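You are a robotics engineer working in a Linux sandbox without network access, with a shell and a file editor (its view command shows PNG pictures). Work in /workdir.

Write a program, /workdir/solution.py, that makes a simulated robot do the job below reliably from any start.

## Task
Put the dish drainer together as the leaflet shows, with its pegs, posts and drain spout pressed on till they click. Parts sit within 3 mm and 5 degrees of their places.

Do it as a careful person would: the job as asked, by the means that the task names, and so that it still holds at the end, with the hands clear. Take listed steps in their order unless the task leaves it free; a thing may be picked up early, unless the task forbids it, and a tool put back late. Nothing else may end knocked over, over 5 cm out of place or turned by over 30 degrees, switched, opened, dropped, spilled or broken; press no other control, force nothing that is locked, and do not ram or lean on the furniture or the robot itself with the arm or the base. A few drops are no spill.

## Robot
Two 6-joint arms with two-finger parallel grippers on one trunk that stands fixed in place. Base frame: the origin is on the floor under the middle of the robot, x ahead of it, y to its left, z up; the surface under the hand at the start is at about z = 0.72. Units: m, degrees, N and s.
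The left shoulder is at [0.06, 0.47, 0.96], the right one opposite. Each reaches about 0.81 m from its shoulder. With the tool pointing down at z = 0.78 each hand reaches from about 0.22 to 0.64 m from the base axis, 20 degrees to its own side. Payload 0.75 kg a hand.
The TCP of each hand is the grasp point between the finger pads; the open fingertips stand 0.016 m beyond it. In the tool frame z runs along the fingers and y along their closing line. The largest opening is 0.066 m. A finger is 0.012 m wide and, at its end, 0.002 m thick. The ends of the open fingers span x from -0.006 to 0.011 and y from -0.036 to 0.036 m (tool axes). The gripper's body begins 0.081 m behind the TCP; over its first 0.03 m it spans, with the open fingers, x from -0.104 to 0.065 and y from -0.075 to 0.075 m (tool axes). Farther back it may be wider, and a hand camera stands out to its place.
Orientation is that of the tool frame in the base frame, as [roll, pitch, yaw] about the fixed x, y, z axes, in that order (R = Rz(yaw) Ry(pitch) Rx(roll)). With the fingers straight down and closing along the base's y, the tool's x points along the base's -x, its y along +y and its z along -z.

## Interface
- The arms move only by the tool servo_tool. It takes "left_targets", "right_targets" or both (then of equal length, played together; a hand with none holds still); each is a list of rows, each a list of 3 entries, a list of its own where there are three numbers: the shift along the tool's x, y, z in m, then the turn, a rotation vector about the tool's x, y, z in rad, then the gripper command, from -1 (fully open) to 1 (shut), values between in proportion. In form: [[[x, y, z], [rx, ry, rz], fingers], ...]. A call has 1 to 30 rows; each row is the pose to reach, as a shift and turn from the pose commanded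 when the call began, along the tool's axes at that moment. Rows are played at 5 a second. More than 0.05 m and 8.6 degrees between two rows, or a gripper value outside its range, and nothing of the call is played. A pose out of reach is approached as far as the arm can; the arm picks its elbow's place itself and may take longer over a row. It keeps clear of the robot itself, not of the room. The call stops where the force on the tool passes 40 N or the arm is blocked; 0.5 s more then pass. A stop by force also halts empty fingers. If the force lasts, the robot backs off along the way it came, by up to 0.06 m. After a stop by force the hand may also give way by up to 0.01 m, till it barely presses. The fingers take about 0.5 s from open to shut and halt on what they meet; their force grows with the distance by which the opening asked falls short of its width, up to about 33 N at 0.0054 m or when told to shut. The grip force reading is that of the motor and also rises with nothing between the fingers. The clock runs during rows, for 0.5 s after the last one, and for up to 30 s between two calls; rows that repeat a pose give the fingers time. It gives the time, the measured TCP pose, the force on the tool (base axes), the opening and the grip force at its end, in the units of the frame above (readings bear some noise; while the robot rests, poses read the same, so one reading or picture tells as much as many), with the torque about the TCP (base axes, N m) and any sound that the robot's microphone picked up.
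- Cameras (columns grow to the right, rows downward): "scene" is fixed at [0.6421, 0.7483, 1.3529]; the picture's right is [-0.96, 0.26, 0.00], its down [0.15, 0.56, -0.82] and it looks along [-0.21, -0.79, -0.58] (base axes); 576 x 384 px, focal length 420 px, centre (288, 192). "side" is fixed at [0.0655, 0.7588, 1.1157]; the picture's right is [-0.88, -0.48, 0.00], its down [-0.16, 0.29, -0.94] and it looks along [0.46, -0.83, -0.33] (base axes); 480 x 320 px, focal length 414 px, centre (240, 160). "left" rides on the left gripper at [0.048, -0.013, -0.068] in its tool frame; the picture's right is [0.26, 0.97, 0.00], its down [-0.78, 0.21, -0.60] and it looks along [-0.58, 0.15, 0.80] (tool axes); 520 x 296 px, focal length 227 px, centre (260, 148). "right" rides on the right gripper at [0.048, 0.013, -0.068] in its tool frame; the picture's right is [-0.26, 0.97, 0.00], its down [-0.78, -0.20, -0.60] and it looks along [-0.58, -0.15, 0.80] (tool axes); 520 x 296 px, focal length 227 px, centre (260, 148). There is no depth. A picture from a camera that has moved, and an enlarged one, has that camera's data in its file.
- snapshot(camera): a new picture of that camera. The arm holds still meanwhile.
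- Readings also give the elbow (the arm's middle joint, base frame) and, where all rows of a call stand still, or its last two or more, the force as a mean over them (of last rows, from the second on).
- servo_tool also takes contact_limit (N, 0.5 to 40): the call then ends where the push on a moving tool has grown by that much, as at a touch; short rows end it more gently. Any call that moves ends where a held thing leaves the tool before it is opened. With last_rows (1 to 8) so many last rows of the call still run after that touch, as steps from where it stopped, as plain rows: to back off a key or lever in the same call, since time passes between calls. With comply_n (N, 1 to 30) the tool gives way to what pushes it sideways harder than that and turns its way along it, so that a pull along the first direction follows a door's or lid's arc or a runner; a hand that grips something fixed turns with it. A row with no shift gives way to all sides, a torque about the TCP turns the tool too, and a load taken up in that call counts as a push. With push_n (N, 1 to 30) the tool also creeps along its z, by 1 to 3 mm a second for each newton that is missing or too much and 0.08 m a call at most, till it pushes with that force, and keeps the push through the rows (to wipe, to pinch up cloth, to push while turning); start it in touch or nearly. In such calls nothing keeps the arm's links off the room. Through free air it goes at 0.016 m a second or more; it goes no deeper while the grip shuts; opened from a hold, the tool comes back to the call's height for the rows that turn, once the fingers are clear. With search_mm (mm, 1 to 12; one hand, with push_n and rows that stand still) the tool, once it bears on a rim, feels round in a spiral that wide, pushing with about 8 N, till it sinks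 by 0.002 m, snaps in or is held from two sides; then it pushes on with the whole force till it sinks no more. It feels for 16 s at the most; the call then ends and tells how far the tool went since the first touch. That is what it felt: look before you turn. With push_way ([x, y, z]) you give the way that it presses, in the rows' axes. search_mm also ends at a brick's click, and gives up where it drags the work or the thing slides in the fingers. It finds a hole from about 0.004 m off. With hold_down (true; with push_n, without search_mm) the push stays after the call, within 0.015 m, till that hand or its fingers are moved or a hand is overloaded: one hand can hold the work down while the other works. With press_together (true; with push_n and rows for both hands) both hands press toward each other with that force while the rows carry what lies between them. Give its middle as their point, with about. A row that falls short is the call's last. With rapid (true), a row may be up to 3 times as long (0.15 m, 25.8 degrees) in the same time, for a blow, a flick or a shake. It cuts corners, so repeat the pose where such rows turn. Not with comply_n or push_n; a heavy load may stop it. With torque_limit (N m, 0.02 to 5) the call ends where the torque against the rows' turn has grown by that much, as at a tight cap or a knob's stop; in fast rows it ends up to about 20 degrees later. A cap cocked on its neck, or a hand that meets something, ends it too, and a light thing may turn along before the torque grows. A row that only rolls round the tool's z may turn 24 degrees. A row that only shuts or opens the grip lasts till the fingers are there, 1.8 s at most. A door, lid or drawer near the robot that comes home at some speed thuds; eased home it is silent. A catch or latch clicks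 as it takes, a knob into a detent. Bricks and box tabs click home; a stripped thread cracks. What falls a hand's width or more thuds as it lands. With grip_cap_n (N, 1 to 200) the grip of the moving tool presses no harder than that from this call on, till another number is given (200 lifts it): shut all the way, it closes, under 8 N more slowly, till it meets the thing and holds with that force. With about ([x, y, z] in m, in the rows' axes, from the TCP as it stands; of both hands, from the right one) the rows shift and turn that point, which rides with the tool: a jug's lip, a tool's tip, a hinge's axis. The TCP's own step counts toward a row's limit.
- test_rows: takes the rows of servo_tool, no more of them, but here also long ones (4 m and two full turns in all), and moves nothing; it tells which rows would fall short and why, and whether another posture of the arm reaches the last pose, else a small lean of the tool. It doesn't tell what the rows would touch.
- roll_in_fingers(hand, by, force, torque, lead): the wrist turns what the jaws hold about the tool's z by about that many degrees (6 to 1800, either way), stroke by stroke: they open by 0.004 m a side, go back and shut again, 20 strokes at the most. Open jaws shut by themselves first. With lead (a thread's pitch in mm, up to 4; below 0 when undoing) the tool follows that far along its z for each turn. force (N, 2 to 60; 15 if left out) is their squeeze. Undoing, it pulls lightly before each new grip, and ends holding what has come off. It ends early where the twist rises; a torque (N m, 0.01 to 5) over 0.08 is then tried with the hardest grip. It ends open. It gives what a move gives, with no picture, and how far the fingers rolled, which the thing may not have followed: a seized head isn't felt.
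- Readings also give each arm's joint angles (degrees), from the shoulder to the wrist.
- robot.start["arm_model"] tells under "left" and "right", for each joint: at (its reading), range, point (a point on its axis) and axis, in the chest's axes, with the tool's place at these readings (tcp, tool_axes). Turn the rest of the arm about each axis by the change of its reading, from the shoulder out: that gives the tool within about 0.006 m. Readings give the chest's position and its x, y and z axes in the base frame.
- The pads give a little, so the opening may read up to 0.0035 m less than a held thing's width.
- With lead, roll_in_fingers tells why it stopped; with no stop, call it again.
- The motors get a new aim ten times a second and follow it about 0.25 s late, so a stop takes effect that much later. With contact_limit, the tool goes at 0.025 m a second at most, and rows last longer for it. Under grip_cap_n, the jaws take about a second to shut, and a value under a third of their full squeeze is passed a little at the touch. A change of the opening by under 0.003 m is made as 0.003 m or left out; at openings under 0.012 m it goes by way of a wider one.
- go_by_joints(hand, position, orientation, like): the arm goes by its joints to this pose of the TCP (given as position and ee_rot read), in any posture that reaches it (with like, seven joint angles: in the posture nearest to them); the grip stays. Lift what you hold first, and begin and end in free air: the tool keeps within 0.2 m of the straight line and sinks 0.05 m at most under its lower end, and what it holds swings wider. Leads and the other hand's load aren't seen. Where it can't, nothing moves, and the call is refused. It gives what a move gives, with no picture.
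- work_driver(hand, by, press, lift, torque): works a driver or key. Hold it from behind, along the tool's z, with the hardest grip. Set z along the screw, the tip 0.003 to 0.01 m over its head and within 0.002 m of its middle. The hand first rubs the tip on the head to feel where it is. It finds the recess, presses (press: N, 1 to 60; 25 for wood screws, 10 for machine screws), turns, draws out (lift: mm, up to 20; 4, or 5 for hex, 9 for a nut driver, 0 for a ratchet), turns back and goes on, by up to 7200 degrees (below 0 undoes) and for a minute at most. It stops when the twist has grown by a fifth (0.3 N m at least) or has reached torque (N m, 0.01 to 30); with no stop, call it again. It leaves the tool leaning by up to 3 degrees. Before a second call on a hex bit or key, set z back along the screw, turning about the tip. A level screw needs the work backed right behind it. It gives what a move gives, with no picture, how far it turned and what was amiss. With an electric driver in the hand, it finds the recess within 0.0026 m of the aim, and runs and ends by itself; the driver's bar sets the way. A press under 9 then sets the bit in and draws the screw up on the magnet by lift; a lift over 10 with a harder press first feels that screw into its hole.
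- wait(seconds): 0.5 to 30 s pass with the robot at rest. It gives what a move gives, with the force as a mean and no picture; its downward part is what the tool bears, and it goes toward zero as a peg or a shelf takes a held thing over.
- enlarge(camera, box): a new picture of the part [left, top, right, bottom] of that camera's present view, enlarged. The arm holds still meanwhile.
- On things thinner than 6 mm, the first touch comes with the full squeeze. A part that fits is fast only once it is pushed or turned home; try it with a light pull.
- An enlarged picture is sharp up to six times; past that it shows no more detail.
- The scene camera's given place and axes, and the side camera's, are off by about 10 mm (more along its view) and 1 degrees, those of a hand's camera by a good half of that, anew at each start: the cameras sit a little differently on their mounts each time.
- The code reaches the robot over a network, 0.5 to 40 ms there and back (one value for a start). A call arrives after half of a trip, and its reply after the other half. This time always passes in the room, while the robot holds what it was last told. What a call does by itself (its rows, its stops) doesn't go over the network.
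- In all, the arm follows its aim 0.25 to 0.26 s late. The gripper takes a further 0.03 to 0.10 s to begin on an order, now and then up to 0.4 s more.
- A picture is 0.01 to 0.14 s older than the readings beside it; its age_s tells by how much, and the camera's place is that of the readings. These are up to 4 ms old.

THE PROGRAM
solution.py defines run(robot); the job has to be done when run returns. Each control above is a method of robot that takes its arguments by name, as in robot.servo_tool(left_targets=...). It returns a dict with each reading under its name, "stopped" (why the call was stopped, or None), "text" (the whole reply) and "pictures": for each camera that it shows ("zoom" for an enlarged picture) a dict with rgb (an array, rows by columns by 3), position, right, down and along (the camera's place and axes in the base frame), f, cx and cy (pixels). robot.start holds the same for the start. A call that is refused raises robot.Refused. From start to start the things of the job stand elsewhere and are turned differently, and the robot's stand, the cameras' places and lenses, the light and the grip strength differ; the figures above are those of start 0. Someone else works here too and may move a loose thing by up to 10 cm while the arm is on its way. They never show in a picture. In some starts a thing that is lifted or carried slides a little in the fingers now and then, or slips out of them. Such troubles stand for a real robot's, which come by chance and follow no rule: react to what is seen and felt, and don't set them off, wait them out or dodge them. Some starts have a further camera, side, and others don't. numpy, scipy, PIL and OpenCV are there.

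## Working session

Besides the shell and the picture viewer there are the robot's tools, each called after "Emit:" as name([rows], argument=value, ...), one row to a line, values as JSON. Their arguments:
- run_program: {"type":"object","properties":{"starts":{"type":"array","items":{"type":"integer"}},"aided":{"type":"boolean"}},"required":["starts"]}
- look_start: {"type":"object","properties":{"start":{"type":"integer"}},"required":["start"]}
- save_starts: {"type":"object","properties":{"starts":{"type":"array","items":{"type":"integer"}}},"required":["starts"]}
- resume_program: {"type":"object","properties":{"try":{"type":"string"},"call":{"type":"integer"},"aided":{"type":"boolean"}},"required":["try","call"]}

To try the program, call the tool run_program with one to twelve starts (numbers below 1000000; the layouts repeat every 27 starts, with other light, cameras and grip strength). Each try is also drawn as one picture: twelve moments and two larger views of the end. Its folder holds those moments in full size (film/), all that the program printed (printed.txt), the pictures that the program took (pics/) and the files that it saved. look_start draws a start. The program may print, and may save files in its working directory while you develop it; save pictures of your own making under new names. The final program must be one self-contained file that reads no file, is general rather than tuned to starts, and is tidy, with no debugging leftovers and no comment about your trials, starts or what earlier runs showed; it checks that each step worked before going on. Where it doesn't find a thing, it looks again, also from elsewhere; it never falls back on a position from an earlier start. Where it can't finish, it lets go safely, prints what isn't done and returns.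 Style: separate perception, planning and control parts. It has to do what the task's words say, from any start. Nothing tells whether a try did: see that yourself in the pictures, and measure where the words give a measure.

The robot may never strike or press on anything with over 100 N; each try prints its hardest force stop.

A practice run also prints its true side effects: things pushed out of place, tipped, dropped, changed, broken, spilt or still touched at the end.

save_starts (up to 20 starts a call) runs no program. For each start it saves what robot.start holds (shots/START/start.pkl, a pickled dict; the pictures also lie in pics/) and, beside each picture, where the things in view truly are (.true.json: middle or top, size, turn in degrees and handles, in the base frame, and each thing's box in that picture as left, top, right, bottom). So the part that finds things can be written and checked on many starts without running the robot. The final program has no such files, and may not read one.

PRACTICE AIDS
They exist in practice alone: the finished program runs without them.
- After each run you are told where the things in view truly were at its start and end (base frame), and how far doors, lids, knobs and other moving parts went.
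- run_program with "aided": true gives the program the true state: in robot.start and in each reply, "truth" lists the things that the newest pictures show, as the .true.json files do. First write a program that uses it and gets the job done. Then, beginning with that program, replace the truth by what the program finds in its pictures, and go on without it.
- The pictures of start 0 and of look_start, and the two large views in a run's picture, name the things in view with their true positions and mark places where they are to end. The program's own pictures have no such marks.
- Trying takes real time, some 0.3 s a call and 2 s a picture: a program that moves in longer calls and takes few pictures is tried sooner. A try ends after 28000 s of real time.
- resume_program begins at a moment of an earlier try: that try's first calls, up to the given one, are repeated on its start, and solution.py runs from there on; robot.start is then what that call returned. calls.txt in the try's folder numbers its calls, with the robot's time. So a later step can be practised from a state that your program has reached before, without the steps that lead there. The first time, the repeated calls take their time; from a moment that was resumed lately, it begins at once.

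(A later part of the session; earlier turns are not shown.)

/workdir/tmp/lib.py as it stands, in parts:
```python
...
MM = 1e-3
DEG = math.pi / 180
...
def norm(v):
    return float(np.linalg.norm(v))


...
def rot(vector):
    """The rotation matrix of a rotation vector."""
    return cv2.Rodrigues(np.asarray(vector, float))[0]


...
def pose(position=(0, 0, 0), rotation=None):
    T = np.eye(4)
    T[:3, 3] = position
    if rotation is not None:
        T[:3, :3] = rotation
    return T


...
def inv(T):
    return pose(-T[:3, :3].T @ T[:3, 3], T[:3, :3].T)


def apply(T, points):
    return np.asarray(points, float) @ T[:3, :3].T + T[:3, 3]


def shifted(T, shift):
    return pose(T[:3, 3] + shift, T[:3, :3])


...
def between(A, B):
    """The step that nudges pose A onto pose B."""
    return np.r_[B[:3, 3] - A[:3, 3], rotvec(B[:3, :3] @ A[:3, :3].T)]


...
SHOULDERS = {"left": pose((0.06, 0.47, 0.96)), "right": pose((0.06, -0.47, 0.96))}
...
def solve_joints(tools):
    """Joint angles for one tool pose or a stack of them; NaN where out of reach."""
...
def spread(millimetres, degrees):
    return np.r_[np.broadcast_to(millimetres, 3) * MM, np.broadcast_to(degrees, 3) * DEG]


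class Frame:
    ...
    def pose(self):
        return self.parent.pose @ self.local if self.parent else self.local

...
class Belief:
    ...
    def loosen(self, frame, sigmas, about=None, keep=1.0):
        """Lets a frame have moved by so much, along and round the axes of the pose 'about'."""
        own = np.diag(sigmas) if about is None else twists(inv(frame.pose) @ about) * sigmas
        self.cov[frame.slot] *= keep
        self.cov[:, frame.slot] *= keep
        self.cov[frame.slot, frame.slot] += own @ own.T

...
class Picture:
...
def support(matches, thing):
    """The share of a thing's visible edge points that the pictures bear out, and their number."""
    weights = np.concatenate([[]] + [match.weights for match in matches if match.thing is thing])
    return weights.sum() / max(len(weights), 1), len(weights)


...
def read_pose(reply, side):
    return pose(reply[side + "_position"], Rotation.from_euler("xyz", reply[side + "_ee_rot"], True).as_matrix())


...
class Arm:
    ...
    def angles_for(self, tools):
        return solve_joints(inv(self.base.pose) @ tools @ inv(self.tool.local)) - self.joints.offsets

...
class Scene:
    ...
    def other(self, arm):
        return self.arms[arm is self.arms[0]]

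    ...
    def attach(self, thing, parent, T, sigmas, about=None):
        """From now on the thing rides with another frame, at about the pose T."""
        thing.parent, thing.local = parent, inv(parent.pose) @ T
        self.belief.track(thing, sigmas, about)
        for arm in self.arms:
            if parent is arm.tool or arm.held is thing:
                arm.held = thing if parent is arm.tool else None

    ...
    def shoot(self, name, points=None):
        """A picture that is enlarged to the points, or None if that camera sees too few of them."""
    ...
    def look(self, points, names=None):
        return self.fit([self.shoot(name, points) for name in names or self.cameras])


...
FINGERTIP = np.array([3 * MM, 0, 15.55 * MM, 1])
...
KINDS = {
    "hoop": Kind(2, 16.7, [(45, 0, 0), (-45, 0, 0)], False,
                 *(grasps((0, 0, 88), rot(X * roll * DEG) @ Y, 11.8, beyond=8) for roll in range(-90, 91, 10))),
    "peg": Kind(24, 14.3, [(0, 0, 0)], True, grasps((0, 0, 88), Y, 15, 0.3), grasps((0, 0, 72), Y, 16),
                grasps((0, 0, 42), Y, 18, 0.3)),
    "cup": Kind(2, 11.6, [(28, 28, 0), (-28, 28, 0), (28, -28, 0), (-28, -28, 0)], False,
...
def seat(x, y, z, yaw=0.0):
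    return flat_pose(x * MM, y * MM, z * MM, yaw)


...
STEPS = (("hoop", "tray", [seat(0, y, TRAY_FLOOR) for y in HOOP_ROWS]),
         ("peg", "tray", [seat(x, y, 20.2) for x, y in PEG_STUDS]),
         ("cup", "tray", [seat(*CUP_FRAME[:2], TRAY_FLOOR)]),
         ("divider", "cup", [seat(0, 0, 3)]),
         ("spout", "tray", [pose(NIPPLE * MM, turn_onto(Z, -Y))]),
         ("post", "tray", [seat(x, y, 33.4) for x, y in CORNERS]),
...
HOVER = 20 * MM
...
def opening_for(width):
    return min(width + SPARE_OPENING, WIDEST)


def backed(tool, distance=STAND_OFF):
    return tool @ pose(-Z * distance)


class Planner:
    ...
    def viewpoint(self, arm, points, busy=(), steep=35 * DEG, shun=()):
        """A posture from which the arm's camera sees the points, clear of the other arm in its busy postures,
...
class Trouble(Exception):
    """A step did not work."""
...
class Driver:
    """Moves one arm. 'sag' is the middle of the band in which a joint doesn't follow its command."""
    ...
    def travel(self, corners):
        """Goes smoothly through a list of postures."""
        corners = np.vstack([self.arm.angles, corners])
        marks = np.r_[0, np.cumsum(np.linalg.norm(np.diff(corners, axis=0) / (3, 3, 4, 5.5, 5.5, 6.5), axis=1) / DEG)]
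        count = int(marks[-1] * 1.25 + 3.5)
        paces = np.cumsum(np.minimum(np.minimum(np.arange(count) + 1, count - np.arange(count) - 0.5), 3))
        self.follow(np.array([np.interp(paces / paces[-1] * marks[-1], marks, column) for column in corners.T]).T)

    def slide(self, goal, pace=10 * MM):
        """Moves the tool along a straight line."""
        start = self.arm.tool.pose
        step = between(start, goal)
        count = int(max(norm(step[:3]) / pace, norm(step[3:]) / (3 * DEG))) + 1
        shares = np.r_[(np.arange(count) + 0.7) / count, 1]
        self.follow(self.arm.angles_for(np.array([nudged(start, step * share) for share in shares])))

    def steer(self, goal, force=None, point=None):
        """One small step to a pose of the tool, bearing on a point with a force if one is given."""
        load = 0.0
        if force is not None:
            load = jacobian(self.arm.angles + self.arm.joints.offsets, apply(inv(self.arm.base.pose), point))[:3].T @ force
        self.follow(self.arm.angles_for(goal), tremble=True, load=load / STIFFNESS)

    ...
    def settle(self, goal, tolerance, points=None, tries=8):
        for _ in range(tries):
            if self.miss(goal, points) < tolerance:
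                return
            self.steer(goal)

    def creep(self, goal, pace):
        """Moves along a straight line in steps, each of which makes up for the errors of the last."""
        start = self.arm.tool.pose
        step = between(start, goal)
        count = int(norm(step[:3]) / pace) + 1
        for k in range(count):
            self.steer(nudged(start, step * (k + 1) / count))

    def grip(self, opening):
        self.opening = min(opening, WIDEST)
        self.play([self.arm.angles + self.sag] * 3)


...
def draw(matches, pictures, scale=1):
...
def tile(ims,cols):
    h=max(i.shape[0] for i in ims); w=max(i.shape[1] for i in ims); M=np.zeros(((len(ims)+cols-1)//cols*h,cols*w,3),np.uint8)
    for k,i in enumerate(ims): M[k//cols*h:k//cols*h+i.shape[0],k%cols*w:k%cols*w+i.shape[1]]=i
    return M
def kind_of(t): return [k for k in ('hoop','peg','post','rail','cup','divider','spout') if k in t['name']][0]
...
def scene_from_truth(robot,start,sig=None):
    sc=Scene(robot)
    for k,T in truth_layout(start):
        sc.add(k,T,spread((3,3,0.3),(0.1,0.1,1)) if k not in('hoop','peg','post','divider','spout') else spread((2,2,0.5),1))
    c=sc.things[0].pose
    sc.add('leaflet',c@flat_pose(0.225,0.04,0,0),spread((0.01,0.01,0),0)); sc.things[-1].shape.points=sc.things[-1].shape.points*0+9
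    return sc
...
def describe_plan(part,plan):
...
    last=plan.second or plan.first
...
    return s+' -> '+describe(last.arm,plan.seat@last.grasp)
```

```bash
cd /workdir; cat src/j_parts.py src/k_plan.py
```

```text
# =============================================================================
# Planning, 1: how each kind of part may be held, and where it belongs.
# =============================================================================

FINGERTIP = np.array([3 * MM, 0, 15.55 * MM, 1])


def grasps(point, closing, width, cost=0.0, beyond=10):
    """All ways to close along a line on a point (mm), with the fingertips so far beyond it."""
    return [(pose(np.multiply(point, MM), turn_onto(Y, closing) @ rot(Y * tilt * DEG))
             @ pose(beyond * MM * Z - FINGERTIP[:3]), width * MM, cost) for tilt in range(0, 360, 10)]


class Kind:
    """turns: how many turns about its z look alike; mouth: how far from home it meets its seat (mm);
    tips: what has to find its way in (mm); clicks: whether it has to be pressed on."""

    def __init__(self, turns, mouth, tips, clicks, *families):
        self.turns = np.array([flat_pose(0, 0, 0, 2 * math.pi * k / turns) for k in range(turns)])
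        self.mouth, self.tips, self.clicks = mouth * MM, np.array(tips) * MM, clicks
        self.grasps, self.widths, self.costs = map(np.array, zip(*itertools.chain(*families)))


KINDS = {
    "hoop": Kind(2, 16.7, [(45, 0, 0), (-45, 0, 0)], False,
                 *(grasps((0, 0, 88), rot(X * roll * DEG) @ Y, 11.8, beyond=8) for roll in range(-90, 91, 10))),
    "peg": Kind(24, 14.3, [(0, 0, 0)], True, grasps((0, 0, 88), Y, 15, 0.3), grasps((0, 0, 72), Y, 16),
                grasps((0, 0, 42), Y, 18, 0.3)),
    "cup": Kind(2, 11.6, [(28, 28, 0), (-28, 28, 0), (28, -28, 0), (-28, -28, 0)], False,
                *(grasps(np.cross(Z, across) * aside + Z * height, across, 56, abs(aside) / 20 + abs(height - 58) / 40)
                  for across in (X, Y) for aside in (-13, 0, 13) for height in (62, 45, 25))),
    "divider": Kind(2, 68.5, [(0, 24, 0), (0, -24, 0)], False, grasps((0, 0, 84), X, 11.3, beyond=7),
                    *(grasps((0, aside, height), X, 3.7, 0.5, 7) for aside in (-14, 14) for height in (62, 44))),
    "spout": Kind(24, 13.6, [(0, 0, 0)], True, grasps((0, 0, 30), Y, 16.6, 0, 6), grasps((0, 0, 30), Y, 16.6, 1, 3),
                  grasps((0, 0, 41), Y, 16.6, 1, 6), grasps((0, 0, 8), Y, 20.7, 1, 6)),
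    "post": Kind(24, 14.4, [(0, 0, 0)], True, grasps((0, 0, 60), Y, 16), grasps((0, 0, 45), Y, 16),
                 grasps((0, 0, 24), Y, 16, 0.3)),
    "rail": Kind(2, 16.3, [(145, 0, 0), (-145, 0, 0)], False,
                 *(grasps((along, 0, 8), rot(X * roll * DEG) @ Y, 19.6, (along / 35) ** 2 + (roll / 10) ** 2, 5)
                   for along in range(-120, 121, 20) for roll in range(-40, 41, 5))),
}


def seat(x, y, z, yaw=0.0):
    return flat_pose(x * MM, y * MM, z * MM, yaw)


# The leaflet's steps: the kind of part, what it goes onto, and its seats there.
STEPS = (("hoop", "tray", [seat(0, y, TRAY_FLOOR) for y in HOOP_ROWS]),
         ("peg", "tray", [seat(x, y, 20.2) for x, y in PEG_STUDS]),
         ("cup", "tray", [seat(*CUP_FRAME[:2], TRAY_FLOOR)]),
         ("divider", "cup", [seat(0, 0, 3)]),
         ("spout", "tray", [pose(NIPPLE * MM, turn_onto(Z, -Y))]),
         ("post", "tray", [seat(x, y, 33.4) for x, y in CORNERS]),
         ("rail", "tray", [seat(x, 0, 103.4, math.pi / 2) for x in (90, -90)]))


# =============================================================================
# Planning, 2: grasps, handovers, places to watch from, and routes.
# =============================================================================

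Hold = collections.namedtuple("Hold", "arm grasp width")
Plan = collections.namedtuple("Plan", "first meeting second seat")

LOWEST, HIGHEST = np.array([-150, -90, 22, -160, 10, -168]) * DEG, np.array([150, 66, 165, 160, 120, 168]) * DEG
EASY_LOW, EASY_HIGH = np.array([-120, -50, 50, -90, 30, -140]) * DEG, np.array([120, 58, 140, 90, 100, 140]) * DEG
SPARE_OPENING = 13 * MM
STAND_OFF = 35 * MM
LIFT = 35 * MM
HOVER = 20 * MM


def strain(angles):
    """How awkward postures are: endless near a joint's end, a straight elbow or a straight wrist."""
    share = np.maximum((EASY_LOW - angles) / (EASY_LOW - LOWEST), (angles - EASY_HIGH) / (HIGHEST - EASY_HIGH))
    return np.where(share <= 1, (1, 1, 4, 1, 2, 1) * share.clip(0) ** 2, np.inf).sum(-1)


def tightness(gap, least, ample):
    return math.inf if gap < least * MM else 2 * max((ample * MM - gap) / ((ample - least) * MM), 0) ** 2


def cheapest(guesses, extra, patience=40):
    """The index at which guess + extra(index) is least, and that sum. Extras are dear, and never negative."""
    best, least = None, math.inf
    for flat in np.argsort(guesses, axis=None):
        index = np.unravel_index(flat, guesses.shape)
        patience -= best is not None
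        if guesses[index] >= least or patience < 0:
            break
        cost = guesses[index] + extra(*index)
        if cost < least:
            best, least = index, cost
    return best, least


@functools.lru_cache(maxsize=None)
def finger_solids(opening):
    return solids_of([Thing("finger", pose(Y * opening / 2)), Thing("thumb", pose(-Y * opening / 2))])


def opening_for(width):
    return min(width + SPARE_OPENING, WIDEST)


def backed(tool, distance=STAND_OFF):
    return tool @ pose(-Z * distance)


class Planner:
    def __init__(self, scene):
        self.scene = scene

    def gap(self, solids, obstacles, limit):
        return min(solids.wire[:, 2].min() - self.scene.table.pose[2, 3], solids.gap(obstacles, limit))

    def crowding(self, arm, tool, width, obstacles, part):
        """How tight it is for the open hand at a grasp and on its way there."""
        fingers, palm = finger_solids(opening_for(width)), SHAPES[arm.side + " palm"].solids
        cost = 0.0
        for solids, distance, others, least, ample in (
                (palm, 0, obstacles, 7, 22), (fingers, 0, obstacles, 1.5, 6), (palm, 0, part, 6, 12),
                (fingers, 0, part, 1.5, 3), (fingers, STAND_OFF / 2, obstacles, 1.5, 6), (palm, STAND_OFF, obstacles, 7, 15)):
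            if cost < math.inf:
                cost += tightness(self.gap(solids.moved(backed(tool, distance)), others, ample * MM), least, ample)
        return cost

    def options(self, arm, part, at, way, holds, widths):
        """For each grasp, what it costs to have the part at a pose and to move it out along a way: a guess,
        and a function that gives the best turn of the part and what the things around add to the guess."""
        turns = KINDS[part.kind].turns
        tools = at @ turns[:, None] @ holds
        tilt = np.arccos(-tools[..., 2, 2].clip(-1, 1))
        costs = strain(arm.angles_for(tools)) + np.where(tilt < 82 * DEG, (tilt / (50 * DEG)) ** 2, np.inf)
        costs += 0.3 * strain(arm.angles_for(pose(way) @ tools)) + 0.1 * strain(arm.angles_for(backed(tools)))
        obstacles = solids_of([thing for thing in self.scene.things if thing is not part]).near(at[:3, 3], 0.45)
        own, guesses = part.shape.solids.moved(at), costs.min(0)

        @functools.lru_cache(maxsize=None)
        def best(k):
            index, cost = cheapest(costs[:, k], lambda i: self.crowding(arm, tools[i, k], widths[k], obstacles, own))
            return turns[index or 0], cost - guesses[k]
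        return guesses, best

    def plan(self, part, home):
        """How to get a part home: with one hand, or else from one hand to the other."""
        kind, arms = KINDS[part.kind], self.scene.arms
        holds, widths, costs = kind.grasps, kind.widths, kind.costs
        holder = next((arm for arm in arms if arm.held is part), None)
        if holder:
            holds, widths, costs = np.r_[holds, [inv(part.local)]], np.r_[widths, holder.width], np.r_[costs, 0]
            takes = {holder: (np.r_[np.full(len(kind.costs), np.inf), 0], lambda k: (pose(), 0.0))}
        else:
            takes = {arm: self.options(arm, part, part.pose, Z * LIFT, holds, widths) for arm in arms}
        puts = {arm: self.options(arm, part, home, home[:3, 2] * (kind.mouth + HOVER), holds, widths) for arm in arms}

        def single(arm):
            (take, taking), (put, putting) = takes[arm], puts[arm]
            index, cost = cheapest(take + put + costs, lambda k: taking(k)[1] + putting(k)[1], 100)
            if index is None:
                return cost, None
            turn = taking(*index)[0]
            return cost, Plan(Hold(arm, turn @ holds[index], widths[index]), None, None, home @ putting(*index)[0] @ inv(turn))

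        def double(giver):
            taker = self.scene.other(giver)
            (take, taking), (put, putting) = takes[giver], puts[taker]
            firsts, seconds = (np.argsort(guess)[:min(np.isfinite(guess).sum(), 400)] for guess in (take + costs, put + costs))
            one, two = holds[firsts], kind.turns[:, None] @ holds[seconds]
            facing = np.einsum("ai,tbi->atb", one[:, :3, 2], two[..., :3, 2])
            apart = np.linalg.norm((one @ FINGERTIP)[:, None, None] - two @ FINGERTIP, axis=-1)
            guesses = (take + costs)[firsts, None, None] + (put + costs)[seconds] + 5 + facing + (1.5 - apart / 0.03).clip(0)
            guesses[(facing > 0.2) | (apart < 18 * MM)] = np.inf

            def meeting(a, t, b):
                return self.meeting(Hold(giver, one[a], widths[firsts[a]]), Hold(taker, two[t, b], widths[seconds[b]]))

            def extra(a, t, b):
                cost = taking(firsts[a])[1] + putting(seconds[b])[1]
                return cost + meeting(a, t, b)[1] if cost < math.inf else cost

            index, cost = cheapest(guesses, extra, 200)
            if index is None:
                return cost, None
            a, t, b = index
            turn = taking(firsts[a])[0]
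            return cost, Plan(Hold(giver, turn @ one[a], widths[firsts[a]]), meeting(*index)[0] @ inv(turn),
                              Hold(taker, turn @ two[t, b], widths[seconds[b]]),
                              home @ putting(seconds[b])[0] @ inv(turn @ kind.turns[t]))

        plans = [single(arm) for arm in takes]
        if min(cost for cost, _ in plans) > 8:
            plans += [double(arm) for arm in takes]
        self.cost = min(cost for cost, _ in plans)
        return min(plans, key=lambda plan: plan[0])[1]

    def meeting(self, first, second):
        """A pose of the part in the air at which both hands can hold it, and its cost."""
        hands = [[finger_solids(opening_for(hold.width)).moved(hold.grasp), SHAPES[hold.arm.side + " palm"].solids.moved(hold.grasp)]
                 for hold in (first, second)]
        shut = finger_solids(first.width).moved(first.grasp)
        cost = tightness(shut.gap(finger_solids(second.width).moved(second.grasp), 20 * MM), 9, 20)
        if cost < math.inf:
            cost += tightness(Solids.join(hands[0]).gap(Solids.join(hands[1]), 15 * MM), 9, 15)
            cost += tightness(hands[0][1].gap(hands[1][1], 45 * MM), 25, 45)
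        if cost == math.inf:
            return None, cost
        across = unit(first.grasp[:3, 2] - second.grasp[:3, 2])
        level = turn_onto(across, second.arm.base.pose[:3, 3] - first.arm.base.pose[:3, 3])
        middle = (first.grasp[:3, 3] + second.grasp[:3, 3]) / 2
        poses = MEETING_POSES @ pose(-level @ middle, level)
        poses[:, 2, 3] += self.scene.table.pose[2, 3]
        costs = np.zeros(len(poses))
        for hold in (first, second):
            tools = poses @ hold.grasp
            costs += strain(hold.arm.angles_for(tools)) + 0.3 * strain(hold.arm.angles_for(backed(tools)))
            costs += np.where(tools[:, 2, 2] < 0.15, (1 + tools[:, 2, 2]) ** 2, np.inf)
        return poses[costs.argmin()], cost + costs.min()

    def moving_solids(self, arm, angles):
        tool, forearm = arm.tool_at(angles), arm.base.pose @ link_frames(angles + arm.joints.offsets)[3]
        riders = [thing for thing in self.scene.scenery() if thing.parent is arm.tool]
        return Solids.join([thing.shape.solids.moved(tool @ thing.local) for thing in riders]
                           + [SHAPES["forearm"].solids.moved(forearm)])

    def obstacles(self, arm):
        return solids_of([thing for thing in self.scene.things if thing is not arm.held] + self.scene.other(arm).body)

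    def rest(self, arm):
        """A posture out of the way, on the arm's own side."""
        return np.array([math.copysign(10, -arm.base.pose[1, 3]), -25, 115, 0, 70, 0]) * DEG

    def route(self, arm, goal):
        """Postures that lead the arm to a goal clear of everything, or None."""
        obstacles, ends = self.obstacles(arm), (arm.angles, goal)
        tools = [arm.tool_at(angles) for angles in ends]
        gaps = [self.gap(self.moving_solids(arm, angles), obstacles, 40 * MM) for angles in ends]

        def raised(angles, tool):
            inward = unit((arm.base.pose - tool)[:3, 3] * (1, 1, 0))
            shifts = [(Z + inward * share) * height for height in (0.04, 0.08, 0.12, 0.17) for share in (0, 0.4)]
            postures = [arm.angles_for(shifted(tool, shift)) for shift in shifts + [-0.06 * tool[:3, 2]]]
            return [angles] + [posture for posture in postures if strain(posture) < math.inf]

        @functools.lru_cache(maxsize=None)
        def risk(a, b):
            count = int(norm(np.subtract(b, a) * (0.6, 0.6, 0.45, 0.25, 0.3, 0.15)) / 0.02 + 0.99)
            total = 0.0
            for angles in np.linspace(a, b, count + 1)[1:]:
                place = arm.tool_at(angles)[:3, 3]
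                allowed = min(gap - 2 * MM + 0.06 * norm(place - tool[:3, 3]) for gap, tool in zip(gaps, tools))
                gap = self.gap(self.moving_solids(arm, angles), obstacles, 40 * MM)
                total += 0.1 * tightness(gap, min(14, allowed / MM - 0.2 * abs(allowed / MM)), 40)
                if total == math.inf:
                    break
            return total

        middle = np.mean(ends, 0)
        detours = ([], [middle - np.array([0, 15, 0, 0, 0, 0]) * DEG], [np.r_[self.rest(arm)[:3], middle[3:]]])
        routes = [[ends[0], out] + detour + [back, goal]
                  for out in raised(ends[0], tools[0]) for detour in detours for back in raised(goal, tools[1])]
        lengths = np.array([np.linalg.norm(np.diff(route, axis=0) * (1, 1, 1, 0.5, 0.5, 0.3), axis=1).sum() for route in routes])

        def route_risk(k):
            total, stops = 0.0, list(map(tuple, routes[k]))
            for n in [0, -2] + list(range(1, len(stops) - 2)):
                total += risk(stops[n], stops[n + 1]) if total < math.inf else 0
            return total

        index, _ = cheapest(lengths, route_risk, 12)
        return index and routes[index[0]][1:]

    def viewpoint(self, arm, points, busy=(), steep=35 * DEG, shun=()):
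        """A posture from which the arm's camera sees the points, clear of the other arm in its busy postures,
        and from another side than the lines of sight that are to be shunned."""
        other, middle = self.scene.other(arm), points.mean(0)
        eye = arm.camera.local[:3, 3]
        aim = pose(rotation=turn_onto(np.array([0.012, 0, 0.012]) - eye, Z)) @ pose(-eye)
        nearest = max(0.17, 2.0 * np.linalg.norm(points - middle, axis=1).max())
        ranges = np.repeat(nearest + np.array([0, 0.05, 0.11, 0.19, 0.3]), len(VIEW_TURNS))
        sights = np.tile(VIEW_TURNS, (5, 1, 1))
        lines = sights[:, :3, 2]
        sights[:, :3, 3] = middle - lines * ranges[:, None]
        postures = arm.angles_for(sights @ aim)
        guesses = strain(postures) + 6 * ranges + ((np.arcsin(-lines[:, 2]) - steep) / (30 * DEG)) ** 2
        guesses += np.nan_to_num(np.linalg.norm(postures - arm.angles, axis=1)) * 0.3
        for line in shun:
            guesses += 1.5 * (lines @ unit(line)) ** 4
        hands = [self.moving_solids(other, angles) for angles in busy]
        things = [thing.solids() for thing in self.scene.things if thing is not arm.held and thing is not other.held]
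        blinds, obstacles = Solids.join(things + hands[-1:]), Solids.join([self.obstacles(arm)] + hands)

        @functools.lru_cache(maxsize=None)
        def hidden(place):
            rays = points - place
            return np.mean((1 - blinds.cast(np.array(place), rays)[0]) * np.linalg.norm(rays, axis=1) > 22 * MM)

        def extra(k):
            cost = 5 * hidden(tuple(sights[k, :3, 3].round(4)))
            return cost + tightness(self.gap(self.moving_solids(arm, postures[k]), obstacles, 55 * MM), 30, 55)

        index, _ = cheapest(guesses, extra, 120)
        return None if index is None else postures[index]


MEETING_POSES = np.array([pose((x, y, 0.21), rot(Z * yaw * DEG) @ rot(X * lean * DEG) @ rot(Y * roll * DEG))
                          for x in (0.38, 0.46) for y in (-0.05, 0.05) for yaw in (-25, 0, 25) for lean in (-20, 0, 20)
                          for roll in range(0, 360, 20)])
VIEW_TURNS = np.array([pose(rotation=rot(Z * yaw * DEG) @ rot(Y * (90 + dip) * DEG) @ rot(Z * roll * DEG))
                       for yaw in range(0, 360, 15) for dip in (15, 27, 40, 55, 72) for roll in range(0, 360, 45)])
```

```bash
cd /workdir; cat src/m_control.py exp/dev.py; cat tmp/t3.py
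```

```text
# =============================================================================
# Control, 1: driving an arm whose joints sag and stick.
# =============================================================================

class Trouble(Exception):
    """A step did not work."""


FRICTION = np.array([0.2, 0.6, 0.25, 0, 0, 0]) * DEG
STIFFNESS = np.array([100, 280, 220, 40, 100, 20])
TREMOR = np.array([0, 0.35, 0, 0, 0, 0]) * DEG


class Driver:
    """Moves one arm. 'sag' is the middle of the band in which a joint doesn't follow its command."""

    def __init__(self, scene, arm):
        self.scene, self.arm = scene, arm
        self.command, self.sag = arm.angles, np.zeros(6)
        self.opening = WIDEST
        self.heard = ""

    def play(self, commands):
        for first in range(0, len(commands), 30):
            batch = commands[first:first + 30]
            steps = inv(tool_pose(self.command)) @ np.array([tool_pose(angles) for angles in batch])
            fingers = float(np.clip(1 - 2 * self.opening / WIDEST, -1, 1))
            rows = [[step[:3, 3].tolist(), rotvec(step).tolist(), fingers] for step in steps]
            reply = self.scene.robot.servo_tool(**{self.arm.side + "_targets": rows})
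            for arm in self.scene.arms:
                arm.read(reply)
            self.command, self.heard = batch[-1], reply["text"]
            if reply["stopped"]:
                self.command, self.sag = self.arm.angles, np.zeros(6)
                raise Trouble(f"the {self.arm.side} arm was stopped: {reply['stopped']}")

    def follow(self, path, tremble=False, load=0.0):
        """Leads the joints along a path, then learns their sag from where they end."""
        path = np.vstack([self.arm.angles, path])
        if np.isnan(path).any():
            raise Trouble(f"out of the {self.arm.side} arm's reach")
        ways = np.tanh(np.diff(path, axis=0) / (0.05 * DEG))
        commands = list(path[1:] + self.sag + FRICTION * ways + load)
        if tremble:
            # The robot leaves out very small changes of its aim, unless they come with a larger one.
            commands[-1:] = [commands[-1] - math.copysign(k, ways[-1, 1]) * TREMOR for k in (2, 0)]
        self.play(commands)
        lead = self.command - load - self.arm.angles
        slid = ways[-1] * (self.arm.angles - path[0]) > 0.15 * DEG
        sag = np.where(slid, lead - FRICTION * ways[-1], np.clip(self.sag, lead - FRICTION, lead + FRICTION))
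        self.sag += (sag - self.sag) * (0.6 if tremble else 1)

    def travel(self, corners):
        """Goes smoothly through a list of postures."""
        corners = np.vstack([self.arm.angles, corners])
        marks = np.r_[0, np.cumsum(np.linalg.norm(np.diff(corners, axis=0) / (3, 3, 4, 5.5, 5.5, 6.5), axis=1) / DEG)]
        count = int(marks[-1] * 1.25 + 3.5)
        paces = np.cumsum(np.minimum(np.minimum(np.arange(count) + 1, count - np.arange(count) - 0.5), 3))
        self.follow(np.array([np.interp(paces / paces[-1] * marks[-1], marks, column) for column in corners.T]).T)

    def slide(self, goal, pace=10 * MM):
        """Moves the tool along a straight line."""
        start = self.arm.tool.pose
        step = between(start, goal)
        count = int(max(norm(step[:3]) / pace, norm(step[3:]) / (3 * DEG))) + 1
        shares = np.r_[(np.arange(count) + 0.7) / count, 1]
        self.follow(self.arm.angles_for(np.array([nudged(start, step * share) for share in shares])))

    def steer(self, goal, force=None, point=None):
        """One small step to a pose of the tool, bearing on a point with a force if one is given."""
        load = 0.0
        if force is not None:
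            load = jacobian(self.arm.angles + self.arm.joints.offsets, apply(inv(self.arm.base.pose), point))[:3].T @ force
        self.follow(self.arm.angles_for(goal), tremble=True, load=load / STIFFNESS)

    def miss(self, goal, points=None):
        """How far points that ride with the tool are from where the goal would have them."""
        points = np.zeros((1, 3)) if points is None else apply(inv(self.arm.tool.pose), points)
        return np.linalg.norm(apply(goal, points) - apply(self.arm.tool.pose, points), axis=1).max()

    def settle(self, goal, tolerance, points=None, tries=8):
        for _ in range(tries):
            if self.miss(goal, points) < tolerance:
                return
            self.steer(goal)

    def creep(self, goal, pace):
        """Moves along a straight line in steps, each of which makes up for the errors of the last."""
        start = self.arm.tool.pose
        step = between(start, goal)
        count = int(norm(step[:3]) / pace) + 1
        for k in range(count):
            self.steer(nudged(start, step * (k + 1) / count))

    def grip(self, opening):
        self.opening = min(opening, WIDEST)
        self.play([self.arm.angles + self.sag] * 3)


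# ---------------------------------------------------------------- development only
import pickle, time, json
np.set_printoptions(precision=2, suppress=True, linewidth=220)
def draw(matches, pictures, scale=1):
    out=[]
    for p in pictures:
        im=cv2.resize(np.clip(p.rgb[:,:,::-1],0,255).astype(np.uint8),None,fx=scale,fy=scale,interpolation=cv2.INTER_CUBIC)
        for m in matches:
            if m.picture is p:
                for px,w in zip(m.pixels,m.weights):
                    cv2.circle(im,tuple(np.round((px+0.5)*scale-0.5).astype(int)),1,(0,255,0) if w>0.5 else (0,0,255),-1)
        out.append(im)
    return out
def tile(ims,cols):
    h=max(i.shape[0] for i in ims); w=max(i.shape[1] for i in ims); M=np.zeros(((len(ims)+cols-1)//cols*h,cols*w,3),np.uint8)
    for k,i in enumerate(ims): M[k//cols*h:k//cols*h+i.shape[0],k%cols*w:k%cols*w+i.shape[1]]=i
    return M
def kind_of(t): return [k for k in ('hoop','peg','post','rail','cup','divider','spout') if k in t['name']][0]
def truth_layout(start):
    tr={}
    for c in ('scene','side','left','right'):
        for t in json.load(open(f'/workdir/shots/{start%27}/pics/000_{c}.true.json'))['things']: tr[t['name'],tuple(t['centre'])]=t
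    W=[]
    for t in tr.values():
        k=kind_of(t); x,y,z=t['centre']; yaw=t['yaw']*DEG
        if k in('hoop','peg','post','divider'): T=flat_pose(x,y,0.728,0)
        elif k=='spout': T=pose((x,y,0.7295),rot(Z*yaw)@rot(Y*93*DEG))@pose(-Z*0.025)
        else: T=flat_pose(x,y,0.72,yaw+(math.pi/2 if k=='cup' else 0))
        W.append((k,T))
        if k=='divider': c=np.array([x+0.09,y-0.33,0.72])
    return [('tray',pose(c)),('peg board',pose(c+[0.07,-0.32,0])),('hoop board',pose(c+[0.05,0.282,0])),('divider stand',pose(c+[-0.09,0.33,0]))]+W
LEAFLET={}
def scene_from_truth(robot,start,sig=None):
    sc=Scene(robot)
    for k,T in truth_layout(start):
        sc.add(k,T,spread((3,3,0.3),(0.1,0.1,1)) if k not in('hoop','peg','post','divider','spout') else spread((2,2,0.5),1))
    c=sc.things[0].pose
    sc.add('leaflet',c@flat_pose(0.225,0.04,0,0),spread((0.01,0.01,0),0)); sc.things[-1].shape.points=sc.things[-1].shape.points*0+9
    return sc
def describe(arm,T):
    return f"{arm.side[0]} tilt {angle_between(T[:3,2],-Z)/DEG:.0f} roll {math.asin(T[2,1])/DEG:.0f} q {np.round(arm.angles_for(T)/DEG).astype(int).tolist()}"
def describe_plan(part,plan):
    s=describe(plan.first.arm,part.pose@plan.first.grasp)+f" at {np.round(apply(plan.first.grasp,FINGERTIP[:3]-8*MM*Z)/MM).astype(int).tolist()}"
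    last=plan.second or plan.first
    if plan.second: s+=' >> '+describe(plan.first.arm,plan.meeting@plan.first.grasp)+' | '+describe(last.arm,plan.meeting@last.grasp)+f" at {np.round(apply(last.grasp,FINGERTIP[:3]-8*MM*Z)/MM).astype(int).tolist()}"
    return s+' -> '+describe(last.arm,plan.seat@last.grasp)
from lib import *
import sys,types
for st in eval(sys.argv[1]):
    sc=scene_from_truth(types.SimpleNamespace(start=pickle.load(open(f'../shots/{st}/start.pkl','rb'))),st)
    P=Planner(sc); done=[]; line=f'{st} {sc.things[0].pose[:2,3]}'; t0=time.time()
    for kind,base,seats in STEPS:
        base=[t for t in sc.things if t.kind==base][0]
        line+=' '+kind
        for s in seats:
            home=base.pose@s
            part=min((t for t in sc.things if t.kind==kind and t not in done),key=lambda t:norm((t.pose-home)[:3,3]*(3,1,1)))
            t=time.time(); plan=P.plan(part,home)
            line+=f' {P.cost:.0f}'+('H' if plan and plan.second else '')
            if len(sys.argv)>2 and (kind in sys.argv[2] or sys.argv[2]=='all'): print('  ',kind,f'{P.cost:.1f} {time.time()-t:.1f}s',plan and describe_plan(part,plan))
            sc.attach(part,base,home,spread(1,1)); done.append(part)
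    print(line,f'{time.time()-t0:.0f}s')
```

View /workdir/start0/pics/000_scene.png

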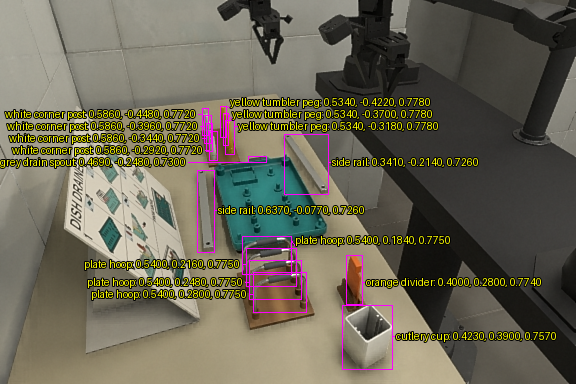

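```bash
cd /workdir; ls runs; ls runs/010_start0 | head; ls shots/0 shots/0/pics; cat shots/0/pics/000_scene.true.json | head -c 1500; cat solution.py | head -60; nproc; free -g
```

```text
003_start2
004_start2
005_start1
005_start2
006_start3
007_start0
008_start0
009_start0
010_start0
calls.txt
film
film.png
log.pkl
pics
printed.txt
solution.py
shots/0:
pics
start.pkl

shots/0/pics:
000_left.json
000_left.png
000_left.true.json
000_right.json
000_right.png
000_right.true.json
000_scene.json
000_scene.png
000_scene.true.json
000_side.json
000_side.png
000_side.true.json
{"time_s": 0.0, "things": [{"name": "plate hoop", "centre": [0.54, 0.28, 0.775], "size": [0.012, 0.097, 0.094], "yaw": -90.0, "tilt": 0, "foot_top_z": [0.728, 0.822], "box": [253, 272, 306, 312]}, {"name": "plate hoop", "centre": [0.54, 0.248, 0.775], "size": [0.012, 0.097, 0.094], "yaw": -90.0, "tilt": 0, "foot_top_z": [0.728, 0.822], "box": [249, 260, 301, 299]}, {"name": "plate hoop", "centre": [0.54, 0.216, 0.775], "size": [0.012, 0.097, 0.094], "yaw": -90.0, "tilt": 0, "foot_top_z": [0.728, 0.822], "box": [246, 248, 296, 286]}, {"name": "plate hoop", "centre": [0.54, 0.184, 0.775], "size": [0.012, 0.097, 0.094], "yaw": -90.0, "tilt": 0, "foot_top_z": [0.728, 0.822], "box": [242, 236, 291, 274]}, {"name": "cutlery cup", "centre": [0.423, 0.39, 0.757], "size": [0.056, 0.056, 0.075], "yaw": 16.0, "tilt": 0, "foot_top_z": [0.72, 0.795], "box": [342, 305, 392, 369]}, {"name": "orange divider", "centre": [0.4, 0.28, 0.774], "size": [0.049, 0.012, 0.092], "yaw": -90.0, "tilt": 0, "foot_top_z": [0.728, 0.82], "box": [346, 255, 362, 304]}, {"name": "side rail", "centre": [0.341, -0.214, 0.726], "size": [0.314, 0.02, 0.013], "yaw": -87.0, "tilt": 0, "foot_top_z": [0.72, 0.733], "box": [284, 134, 328, 194]},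 {"name": "side rail", "centre": [0.637, -0.077, 0.726], "size": [0.314, 0.02, 0.013], "yaw": -93.0, "tilt": 0, "foot_top_z": [0.72, 0.733], "box": [197, 170, 214, 252]}, {"name": "yellow tumbler peg", "centre": [0.534, -0.318, 0.778], "size": [0.019, 0.019, 0.1], "yaw": -90.0, import itertools
import math
import re

import cv2
import numpy as np
from scipy import ndimage
from scipy.spatial import ConvexHull
from scipy.spatial.distance import cdist
from scipy.spatial.transform import Rotation

# =============================================================================
# Geometry: poses are 4 x 4 matrices, lengths are in metres, angles in radians.
# =============================================================================

MM = 1e-3
DEG = math.pi / 180
X, Y, Z = np.eye(3)


def unit(v):
    v = np.asarray(v, float)
    return v / np.maximum(np.linalg.norm(v, axis=-1, keepdims=True), 1e-12)


def norm(v):
    return float(np.linalg.norm(v))


def wrap(angle, period=2 * math.pi):
    return (angle + period / 2) % period - period / 2


def rot(vector):
    """The rotation matrix of a rotation vector."""
    return cv2.Rodrigues(np.asarray(vector, float))[0]


def rotvec(matrix):
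    return Rotation.from_matrix(matrix[:3, :3]).as_rotvec()


def pose(position=(0, 0, 0), rotation=None):
    T = np.eye(4)
    T[:3, 3] = position
    if rotation is not None:
        T[:3, :3] = rotation
    return T


def flat_pose(x, y, z, yaw):
    return pose((x, y, z), rot(Z * yaw))


def yaw_of(T):
    return math.atan2(T[1, 0], T[0, 0])


def inv(T):
    return pose(-T[:3, :3].T @ T[:3, 3], T[:3, :3].T)
2
               total        used        free      shared  buff/cache   available
Mem:               3           0           3           0           0           3
Swap:              0           0           0
```

```bash
cd /workdir; cat > src/n_skill.py <<'EOF'
# =============================================================================
# Control, 2: taking a part, passing it on and setting it into its seat.
# =============================================================================

class Hands:
    def __init__(self, scene, planner):
        self.scene, self.planner = scene, planner
        self.drivers = {arm: Driver(scene, arm) for arm in scene.arms}

    def go(self, arm, posture):
        if np.isnan(posture).any():
            raise Trouble(f"out of the {arm.side} arm's reach")
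        route = self.planner.route(arm, posture)
        if not route:
            raise Trouble(f"no free way for the {arm.side} arm")
        self.drivers[arm].travel(route)

    def rest(self, arm):
        if norm(arm.angles - self.planner.rest(arm)) > 10 * DEG:
            self.go(arm, self.planner.rest(arm))

    def watch(self, arm, points, busy=(), **wishes):
        posture = self.planner.viewpoint(arm, points, busy, **wishes)
        if posture is None:
            self.rest(arm)
        else:
            self.go(arm, posture)

    def seize(self, part, hold):
        """Shuts the fingers, which brings the part between their faces."""
        arm = hold.arm
        self.drivers[arm].grip(0.0)
        if not -5 * MM < arm.width - hold.width < 4 * MM:
            raise Trouble(f"the fingers missed the {part.kind}")
        pinch, aimed = arm.tool.pose @ pose(FINGERTIP[:3] - 7 * MM * Z), part.pose @ hold.grasp @ pose(FINGERTIP[:3] - 7 * MM * Z)
        closing = pinch[:3, 1]
        centred = pose(aimed[:3, 3] + closing * (closing @ (pinch - aimed)[:3, 3]), aimed[:3, :3])
        self.scene.attach(part, arm.tool, centred @ inv(aimed) @ part.pose, spread((1.5, 0.4, 1.5), (2, 3, 2)), pinch)

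    def take(self, part, hold):
        arm, driver = hold.arm, self.drivers[hold.arm]
        driver.opening = opening_for(hold.width)
        self.go(arm, arm.angles_for(backed(part.pose @ hold.grasp)))
        self.scene.look(apply(part.pose, part.shape.points))
        driver.slide(backed(part.pose @ hold.grasp, 20 * MM))
        self.scene.look(apply(part.pose, part.shape.points), [arm.side])
        driver.slide(part.pose @ hold.grasp, 7 * MM)
        driver.settle(part.pose @ hold.grasp, 0.8 * MM, tries=4)
        self.scene.look(apply(part.pose, part.shape.points))
        self.seize(part, hold)
        self.scene.look(apply(part.pose, part.shape.points))


EOF
cat >> exp/dev.py <<'EOF'
import os
def start_number(): return int(os.getcwd().split('start')[-1].split('_')[0])
DBG=dict(n=0,truth={},save=True,time=0)
_fit0=fit
def fit(belief,pictures,things,scenery):
    m=_fit0(belief,pictures,things,scenery)
    if DBG['save'] and pictures:
        cv2.imwrite(f"look{DBG['n']:03d}.jpg",tile(draw(m,pictures),2)); DBG['n']+=1
    DBG['m']=m
    return m
class Spy:
    def __init__(self,robot): self.r=robot; self.start=robot.start; self.Refused=robot.Refused; self.calls=0
    def __getattr__(self,name):
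        def call(**k):
            rep=getattr(self.r,name)(**k); self.calls+=1
            DBG['last']=rep; DBG['time']=rep.get('time',DBG['time'])
            if 'truth' in rep: DBG['truth']=rep['truth']
            if name=='servo_tool':
                DBG['move']=rep
                extra=[l for l in rep['text'].split('\n') if not re.match(r'(left_|right_|time|chest)',l) and l.strip()]
                if extra and extra!=DBG.get('extra'): print('   TEXT',extra)
                DBG['extra']=extra
            return rep
        return call
def truth_of(thing):
    tr=DBG['truth']; tr=tr['things'] if isinstance(tr,dict) and 'things' in tr else tr
    c=[t for t in tr if kind_of(t)==thing.kind]
    if not c: return ''
    t=min(c,key=lambda t:norm(t['centre']-thing.middle))
    return f"truth-est {(t['centre']-thing.middle)/MM} tilt {t['tilt']} yaw {t['yaw']}"
def say(tag,arm,part,ref=None):
    s=f"[{DBG['time']:.0f}s L{DBG['n']-1}] {tag} w {arm.width/MM:.1f} F {np.round(arm.force)}"
    if ref is not None:
        d=between(pose(),inv(ref)@part.pose); s+=f" off {d[:3]/MM} {d[3:]/DEG}"
    print(s,'sup %.2f/%d'%support(DBG['m'],part),truth_of(part),flush=True)
EOF
cat > exp/e1.py <<'EOF'
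def run(robot):
    robot=Spy(robot); DBG['truth']=robot.start['truth']; print(str(robot.start['truth'])[:300])
    sc=scene_from_truth(robot,start_number()); P=Planner(sc); H=Hands(sc,P)
    sc.fit([Picture(s,sc.cameras[n]) for n,s in sc.shots.items()])
    tray=sc.things[0]; L,R=sc.arms
    H.rest(R); H.rest(L)
    for arm in sc.arms:
        lines=[]
        for steep in (70,40,40):
            t=time.time()
            H.watch(arm,apply(tray.pose,tray.shape.points[::20]),steep=steep*DEG,shun=lines)
            lines.append(arm.camera.pose[:3,2])
            m=sc.fit([sc.shoot(arm.side),sc.shoot('scene',apply(tray.pose,tray.shape.points))])
            print(arm.side,arm.angles/DEG,support(m,tray),arm.joints.offsets/DEG,f'{time.time()-t:.1f}s',DBG['time'])
        H.rest(arm)
    for kind,base,seats in STEPS[:1]:
      done=[]
      for s in seats[:2]:
        home=tray.pose@s
        part=min((t for t in sc.things if t.kind==kind and t not in done),key=lambda t:norm((t.pose-home)[:3,3]*(3,1,1)))
        plan=P.plan(part,home); print(describe_plan(part,plan))
        local=inv(tray.pose)@plan.seat
        arm=plan.first.arm; D=H.drivers[arm]; other=sc.other(arm); K=KINDS[kind]
        H.rest(other)
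        p0=part.pose
        H.take(part,plan.first); say('taken',arm,part,p0)
        D.creep(shifted(arm.tool.pose,Z*20*MM),5*MM); say('crept',arm,part,p0)
        D.slide(shifted(arm.tool.pose,Z*20*MM))
        pts=lambda: apply(part.pose,part.shape.points)
        pinch=lambda: arm.tool.pose@pose(FINGERTIP[:3]-7*MM*Z)
        def relook(tag,ref,points):
            l0=part.local; sc.belief.loosen(part,spread((0.5,0.1,0.5),(1,1,1)),pinch()); sc.look(points); d=between(l0,part.local); say(tag+f' d {d[3:]/DEG}',arm,part,ref() if callable(ref) else ref)
        relook('lifted',p0,pts())
        seat_=lambda h=0: tray.pose@local@pose(Z*h)
        goal=lambda h: seat_(h)@inv(part.local)
        tips=lambda: np.vstack([apply(seat_(K.mouth+h),K.tips) for h in (-0.01,0,0.02)])
        H.go(arm,arm.angles_for(goal(K.mouth+HOVER)))
        H.watch(other,tips(),[arm.angles,arm.angles_for(goal(0))])
        relook('hover',seat_,np.r_[pts(),tips()])
        D.slide(goal(K.mouth+5*MM)); D.settle(goal(K.mouth+4*MM),0.8*MM,apply(part.pose,K.tips))
        relook('near',seat_,tips())
        for h in (2,0.5,-1,-2.5,-5,-8,-11,-14,-16.5):
            D.steer(goal(K.mouth+h*MM)); relook(f'h {h}',seat_,tips())
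        D.grip(opening_for(plan.first.width)); sc.attach(part,tray,part.pose,spread(1,2))
        D.slide(backed(arm.tool.pose)); sc.look(pts()); say('released',arm,part,seat_())
        done.append(part)
EOF
cat > build.sh <<'EOF'
#!/bin/bash
# build.sh [experiment]  -> solution.py ; always refreshes tmp/lib.py
cd /workdir; cat src/*.py exp/dev.py > tmp/lib.py
if [ -n "$1" ]; then cat tmp/lib.py exp/$1.py > solution.py; else cat src/*.py > solution.py; fi
python3 -m py_compile solution.py
EOF
chmod +x build.sh; ./build.sh e1
cat > tmp/fake.py <<'EOF'
"""A crude kinematic stand-in for the robot, to shake out plain bugs."""
import sys,os,pickle,numpy as np
sys.path.insert(0,'/workdir'); import solution as S
st=int(sys.argv[1]); d=f'/workdir/tmp/fake_start{st}'; os.makedirs(d,exist_ok=True); os.chdir(d)
class Fake:
    Refused=RuntimeError
    def __init__(s):
        s.start=pickle.load(open(f'/workdir/shots/{st}/start.pkl','rb')); s.start['truth']=[]; s.r=dict(s.start); s.r['text']=''; s.r['stopped']=None
    def servo_tool(s,**k):
        for side in ('left','right'):
            rows=k.get(side+'_targets')
            if not rows: continue
            P=[S.pose()]+[S.pose(r[0],S.rot(r[1])) for r in rows]
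            for a,b in zip(P,P[1:]):
                d=S.between(a,b); assert S.norm(d[:3])<0.05 and S.norm(d[3:])<8.6*S.DEG,(d,)
            T=S.read_pose(s.r,side)@P[-1]; q=S.solve_joints(S.inv(S.SHOULDERS[side])@T)/S.DEG
            if side=='left': q*=(-1,1,1,-1,1,-1)
            s.r[side+'_position']=T[:3,3]; s.r[side+'_ee_rot']=S.Rotation.from_matrix(T[:3,:3]).as_euler('xyz',True); s.r[side+'_joint angles']=np.insert(q,2,0)
            s.r[side+'_gripper_width']=max(0.033*(1-rows[-1][2]),0.012); s.r['time']+=0.5+0.2*len(rows)
        return dict(s.r)
    def snapshot(s,camera):
        p=dict(s.start['pictures'][camera]); p['rgb']=p['rgb']*0+99; return {'pictures':{camera:p,'zoom':p}}
    def enlarge(s,camera,box): return s.snapshot(camera)
S.run(Fake())
EOF
time python3 tmp/fake.py 0 2>&1 | cut -c1-200 | tail -50
```

```text
[]
left [-43.93  31.34  58.52 -23.13  66.49 -78.24] (np.float64(0.0), 1047) [ 0.31  0.1   0.08 -1.08  1.15 -1.51] 0.6s 23.1
left [-15.83  32.22  89.75 -75.17  55.61 -98.22] (np.float64(0.0), 973) [ 0.31  0.1   0.08 -1.08  1.15 -1.51] 0.5s 28.200000000000003
left [-80.49  17.01 111.91  60.43  44.98 -50.36] (np.float64(0.0), 1027) [ 0.31  0.1   0.08 -1.08  1.15 -1.51] 0.7s 38.400000000000006
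right [26.54 19.83 78.49 39.67 70.35 42.12] (np.float64(0.0), 1136) [-0.19  0.23  0.03  0.06  1.74  0.52] 0.6s 54.10000000000001
right [ 3.18 42.35 68.88 63.46 74.13 99.16] (np.float64(0.0), 1265) [-0.19  0.23  0.03  0.06  1.74  0.52] 0.6s 58.80000000000001
right [ 83.87  49.84  51.33 -42.15  80.39 112.  ] (np.float64(0.0), 1100) [-0.19  0.23  0.03  0.06  1.74  0.52] 0.8s 69.00000000000001
l tilt 40 roll 0 q [-40, 35, 95, 59, 28, -85] at [0, 0, 88] -> l tilt 40 roll -0 q [-60, 62, 40, 40, 60, -72]
[94s L10] taken w 12.0 F [ 1. -0.  0.] off [-0.01 -1.63  0.01] [ 0. -0.  0.] sup 0.00/246 
[98s L10] crept w 12.0 F [ 1. -0.  0.] off [ 1.29 -5.38 28.33] [-0.55 -0.66 -0.21] sup 0.00/246 
[100s L11] lifted d [0. 0. 0.] w 12.0 F [ 1. -0.  0.] off [ 1.01 -7.71 51.59] [-0.76 -0.91 -0.41] sup 0.00/320 
[115s L12] hover d [0. 0. 0.] w 12.0 F [ 1. -0.  0.] off [-3.28  2.36 23.06] [ 1.02  0.6  -0.16] sup 0.00/463 
[123s L13] near d [0. 0. 0.] w 12.0 F [ 1. -0.  0.] off [-1.27 -2.53 28.2 ] [-0.43 -0.25 -0.21] sup 0.00/459 
[124s L14] h 2 d [0. 0. 0.] w 12.0 F [ 1. -0.  0.] off [-0.63  1.07 11.2 ] [ 0.43  0.25 -0.  ] sup 0.00/423 
[125s L15] h 0.5 d [0. 0. 0.] w 12.0 F [ 1. -0.  0.] off [-1.19 -2.51 24.7 ] [-0.43 -0.25 -0.2 ] sup 0.00/458 
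[126s L16] h -1 d [0. 0. 0.] w 12.0 F [ 1. -0.  0.] off [-0.65  1.09  8.2 ] [ 0.43  0.25 -0.  ] sup 0.00/409 
[127s L17] h -2.5 d [0. 0. 0.] w 12.0 F [ 1. -0.  0.] off [-1.16 -2.52 21.71] [-0.43 -0.25 -0.2 ] sup 0.00/462 
[128s L18] h -5 d [0. 0. 0.] w 12.0 F [ 1. -0.  0.] off [-0.68  1.13  4.2 ] [ 0.43  0.25 -0.  ] sup 0.00/394 
[129s L19] h -8 d [0. 0. 0.] w 12.0 F [ 1. -0.  0.] off [-1.11 -2.56 16.21] [-0.43 -0.25 -0.2 ] sup 0.00/444 
[129s L20] h -11 d [0. 0. 0.] w 12.0 F [ 1. -0.  0.] off [-0.71  1.19 -1.81] [ 0.43  0.25 -0.  ] sup 0.00/379 
[130s L21] h -14 d [0. 0. 0.] w 12.0 F [ 1. -0.  0.] off [-1.08 -2.62 10.22] [-0.43 -0.25 -0.2 ] sup 0.00/416 
[131s L22] h -16.5 d [0. 0. 0.] w 12.0 F [ 1. -0.  0.] off [-0.74  1.24 -7.31] [ 0.43  0.25 -0.  ] sup 0.00/349 
[134s L23] released w 24.8 F [ 1. -0.  0.] off [-2.28 -0.63 -5.05] [ 0.3   0.18 -0.2 ] sup 0.00/399 
l tilt 30 roll -0 q [-35, 33, 95, 34, 30, 122] at [0, 0, 88] -> l tilt 30 roll 0 q [-56, 56, 49, 30, 59, 115]
[158s L27] taken w 12.0 F [ 1. -0.  0.] off [-0.01 -1.58  0.01] [ 0.  0. -0.] sup 0.00/270 
[163s L27] crept w 12.0 F [ 1. -0.  0.] off [ 1.46 -5.22 28.18] [-0.49 -0.71 -0.23] sup 0.00/270 
[164s L28] lifted d [0. 0. 0.] w 12.0 F [ 1. -0.  0.] off [ 1.33 -7.49 51.43] [-0.69 -0.99 -0.43] sup 0.00/355 
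[179s L29] hover d [0. 0. 0.] w 12.0 F [ 1. -0.  0.] off [-5.58  0.39 23.4 ] [ 0.99  0.68 -0.41] sup 0.00/458 
[187s L30] near d [0. 0. 0.] w 12.0 F [ 1. -0.  0.] off [ 2.9   1.37 27.94] [-0.41 -0.28  0.29] sup 0.00/470 
[188s L31] h 2 d [0. 0. 0.] w 12.0 F [ 1. -0.  0.] off [-2.97 -1.26 11.45] [ 0.41  0.28 -0.29] sup 0.00/410 
[189s L32] h 0.5 d [0. 0. 0.] w 12.0 F [ 1. -0.  0.] off [ 2.92  1.34 24.44] [-0.41 -0.28  0.29] sup 0.00/470 
[190s L33] h -1 d [0. 0. 0.] w 12.0 F [ 1. -0.  0.] off [-2.98 -1.23  8.45] [ 0.41  0.28 -0.29] sup 0.00/388 
[191s L34] h -2.5 d [0. 0. 0.] w 12.0 F [ 1. -0.  0.] off [ 2.94  1.31 21.45] [-0.41 -0.28  0.29] sup 0.00/474 
[192s L35] h -5 d [0. 0. 0.] w 12.0 F [ 1. -0.  0.] off [-3.01 -1.2   4.45] [ 0.41  0.28 -0.29] sup 0.00/378 
[193s L36] h -8 d [0. 0. 0.] w 12.0 F [ 1. -0.  0.] off [ 2.97  1.27 15.95] [-0.41 -0.28  0.29] sup 0.00/449 
[194s L37] h -11 d [0. 0. 0.] w 12.0 F [ 1. -0.  0.] off [-3.04 -1.14 -1.56] [ 0.41  0.28 -0.29] sup 0.00/364 
[195s L38] h -14 d [0. 0. 0.] w 12.0 F [ 1. -0.  0.] off [3.01 1.21 9.96] [-0.41 -0.28  0.29] sup 0.00/414 
[195s L39] h -16.5 d [0. 0. 0.] w 12.0 F [ 1. -0.  0.] off [-3.08 -1.09 -7.06] [ 0.41  0.28 -0.29] sup 0.00/343 
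[198s L40] released w 24.8 F [ 1. -0.  0.] off [-2.15 -0.77 -4.89] [ 0.29  0.2  -0.2 ] sup 0.00/370 
real	0m43.138s
user	1m8.277s
sys	0m0.220s
```

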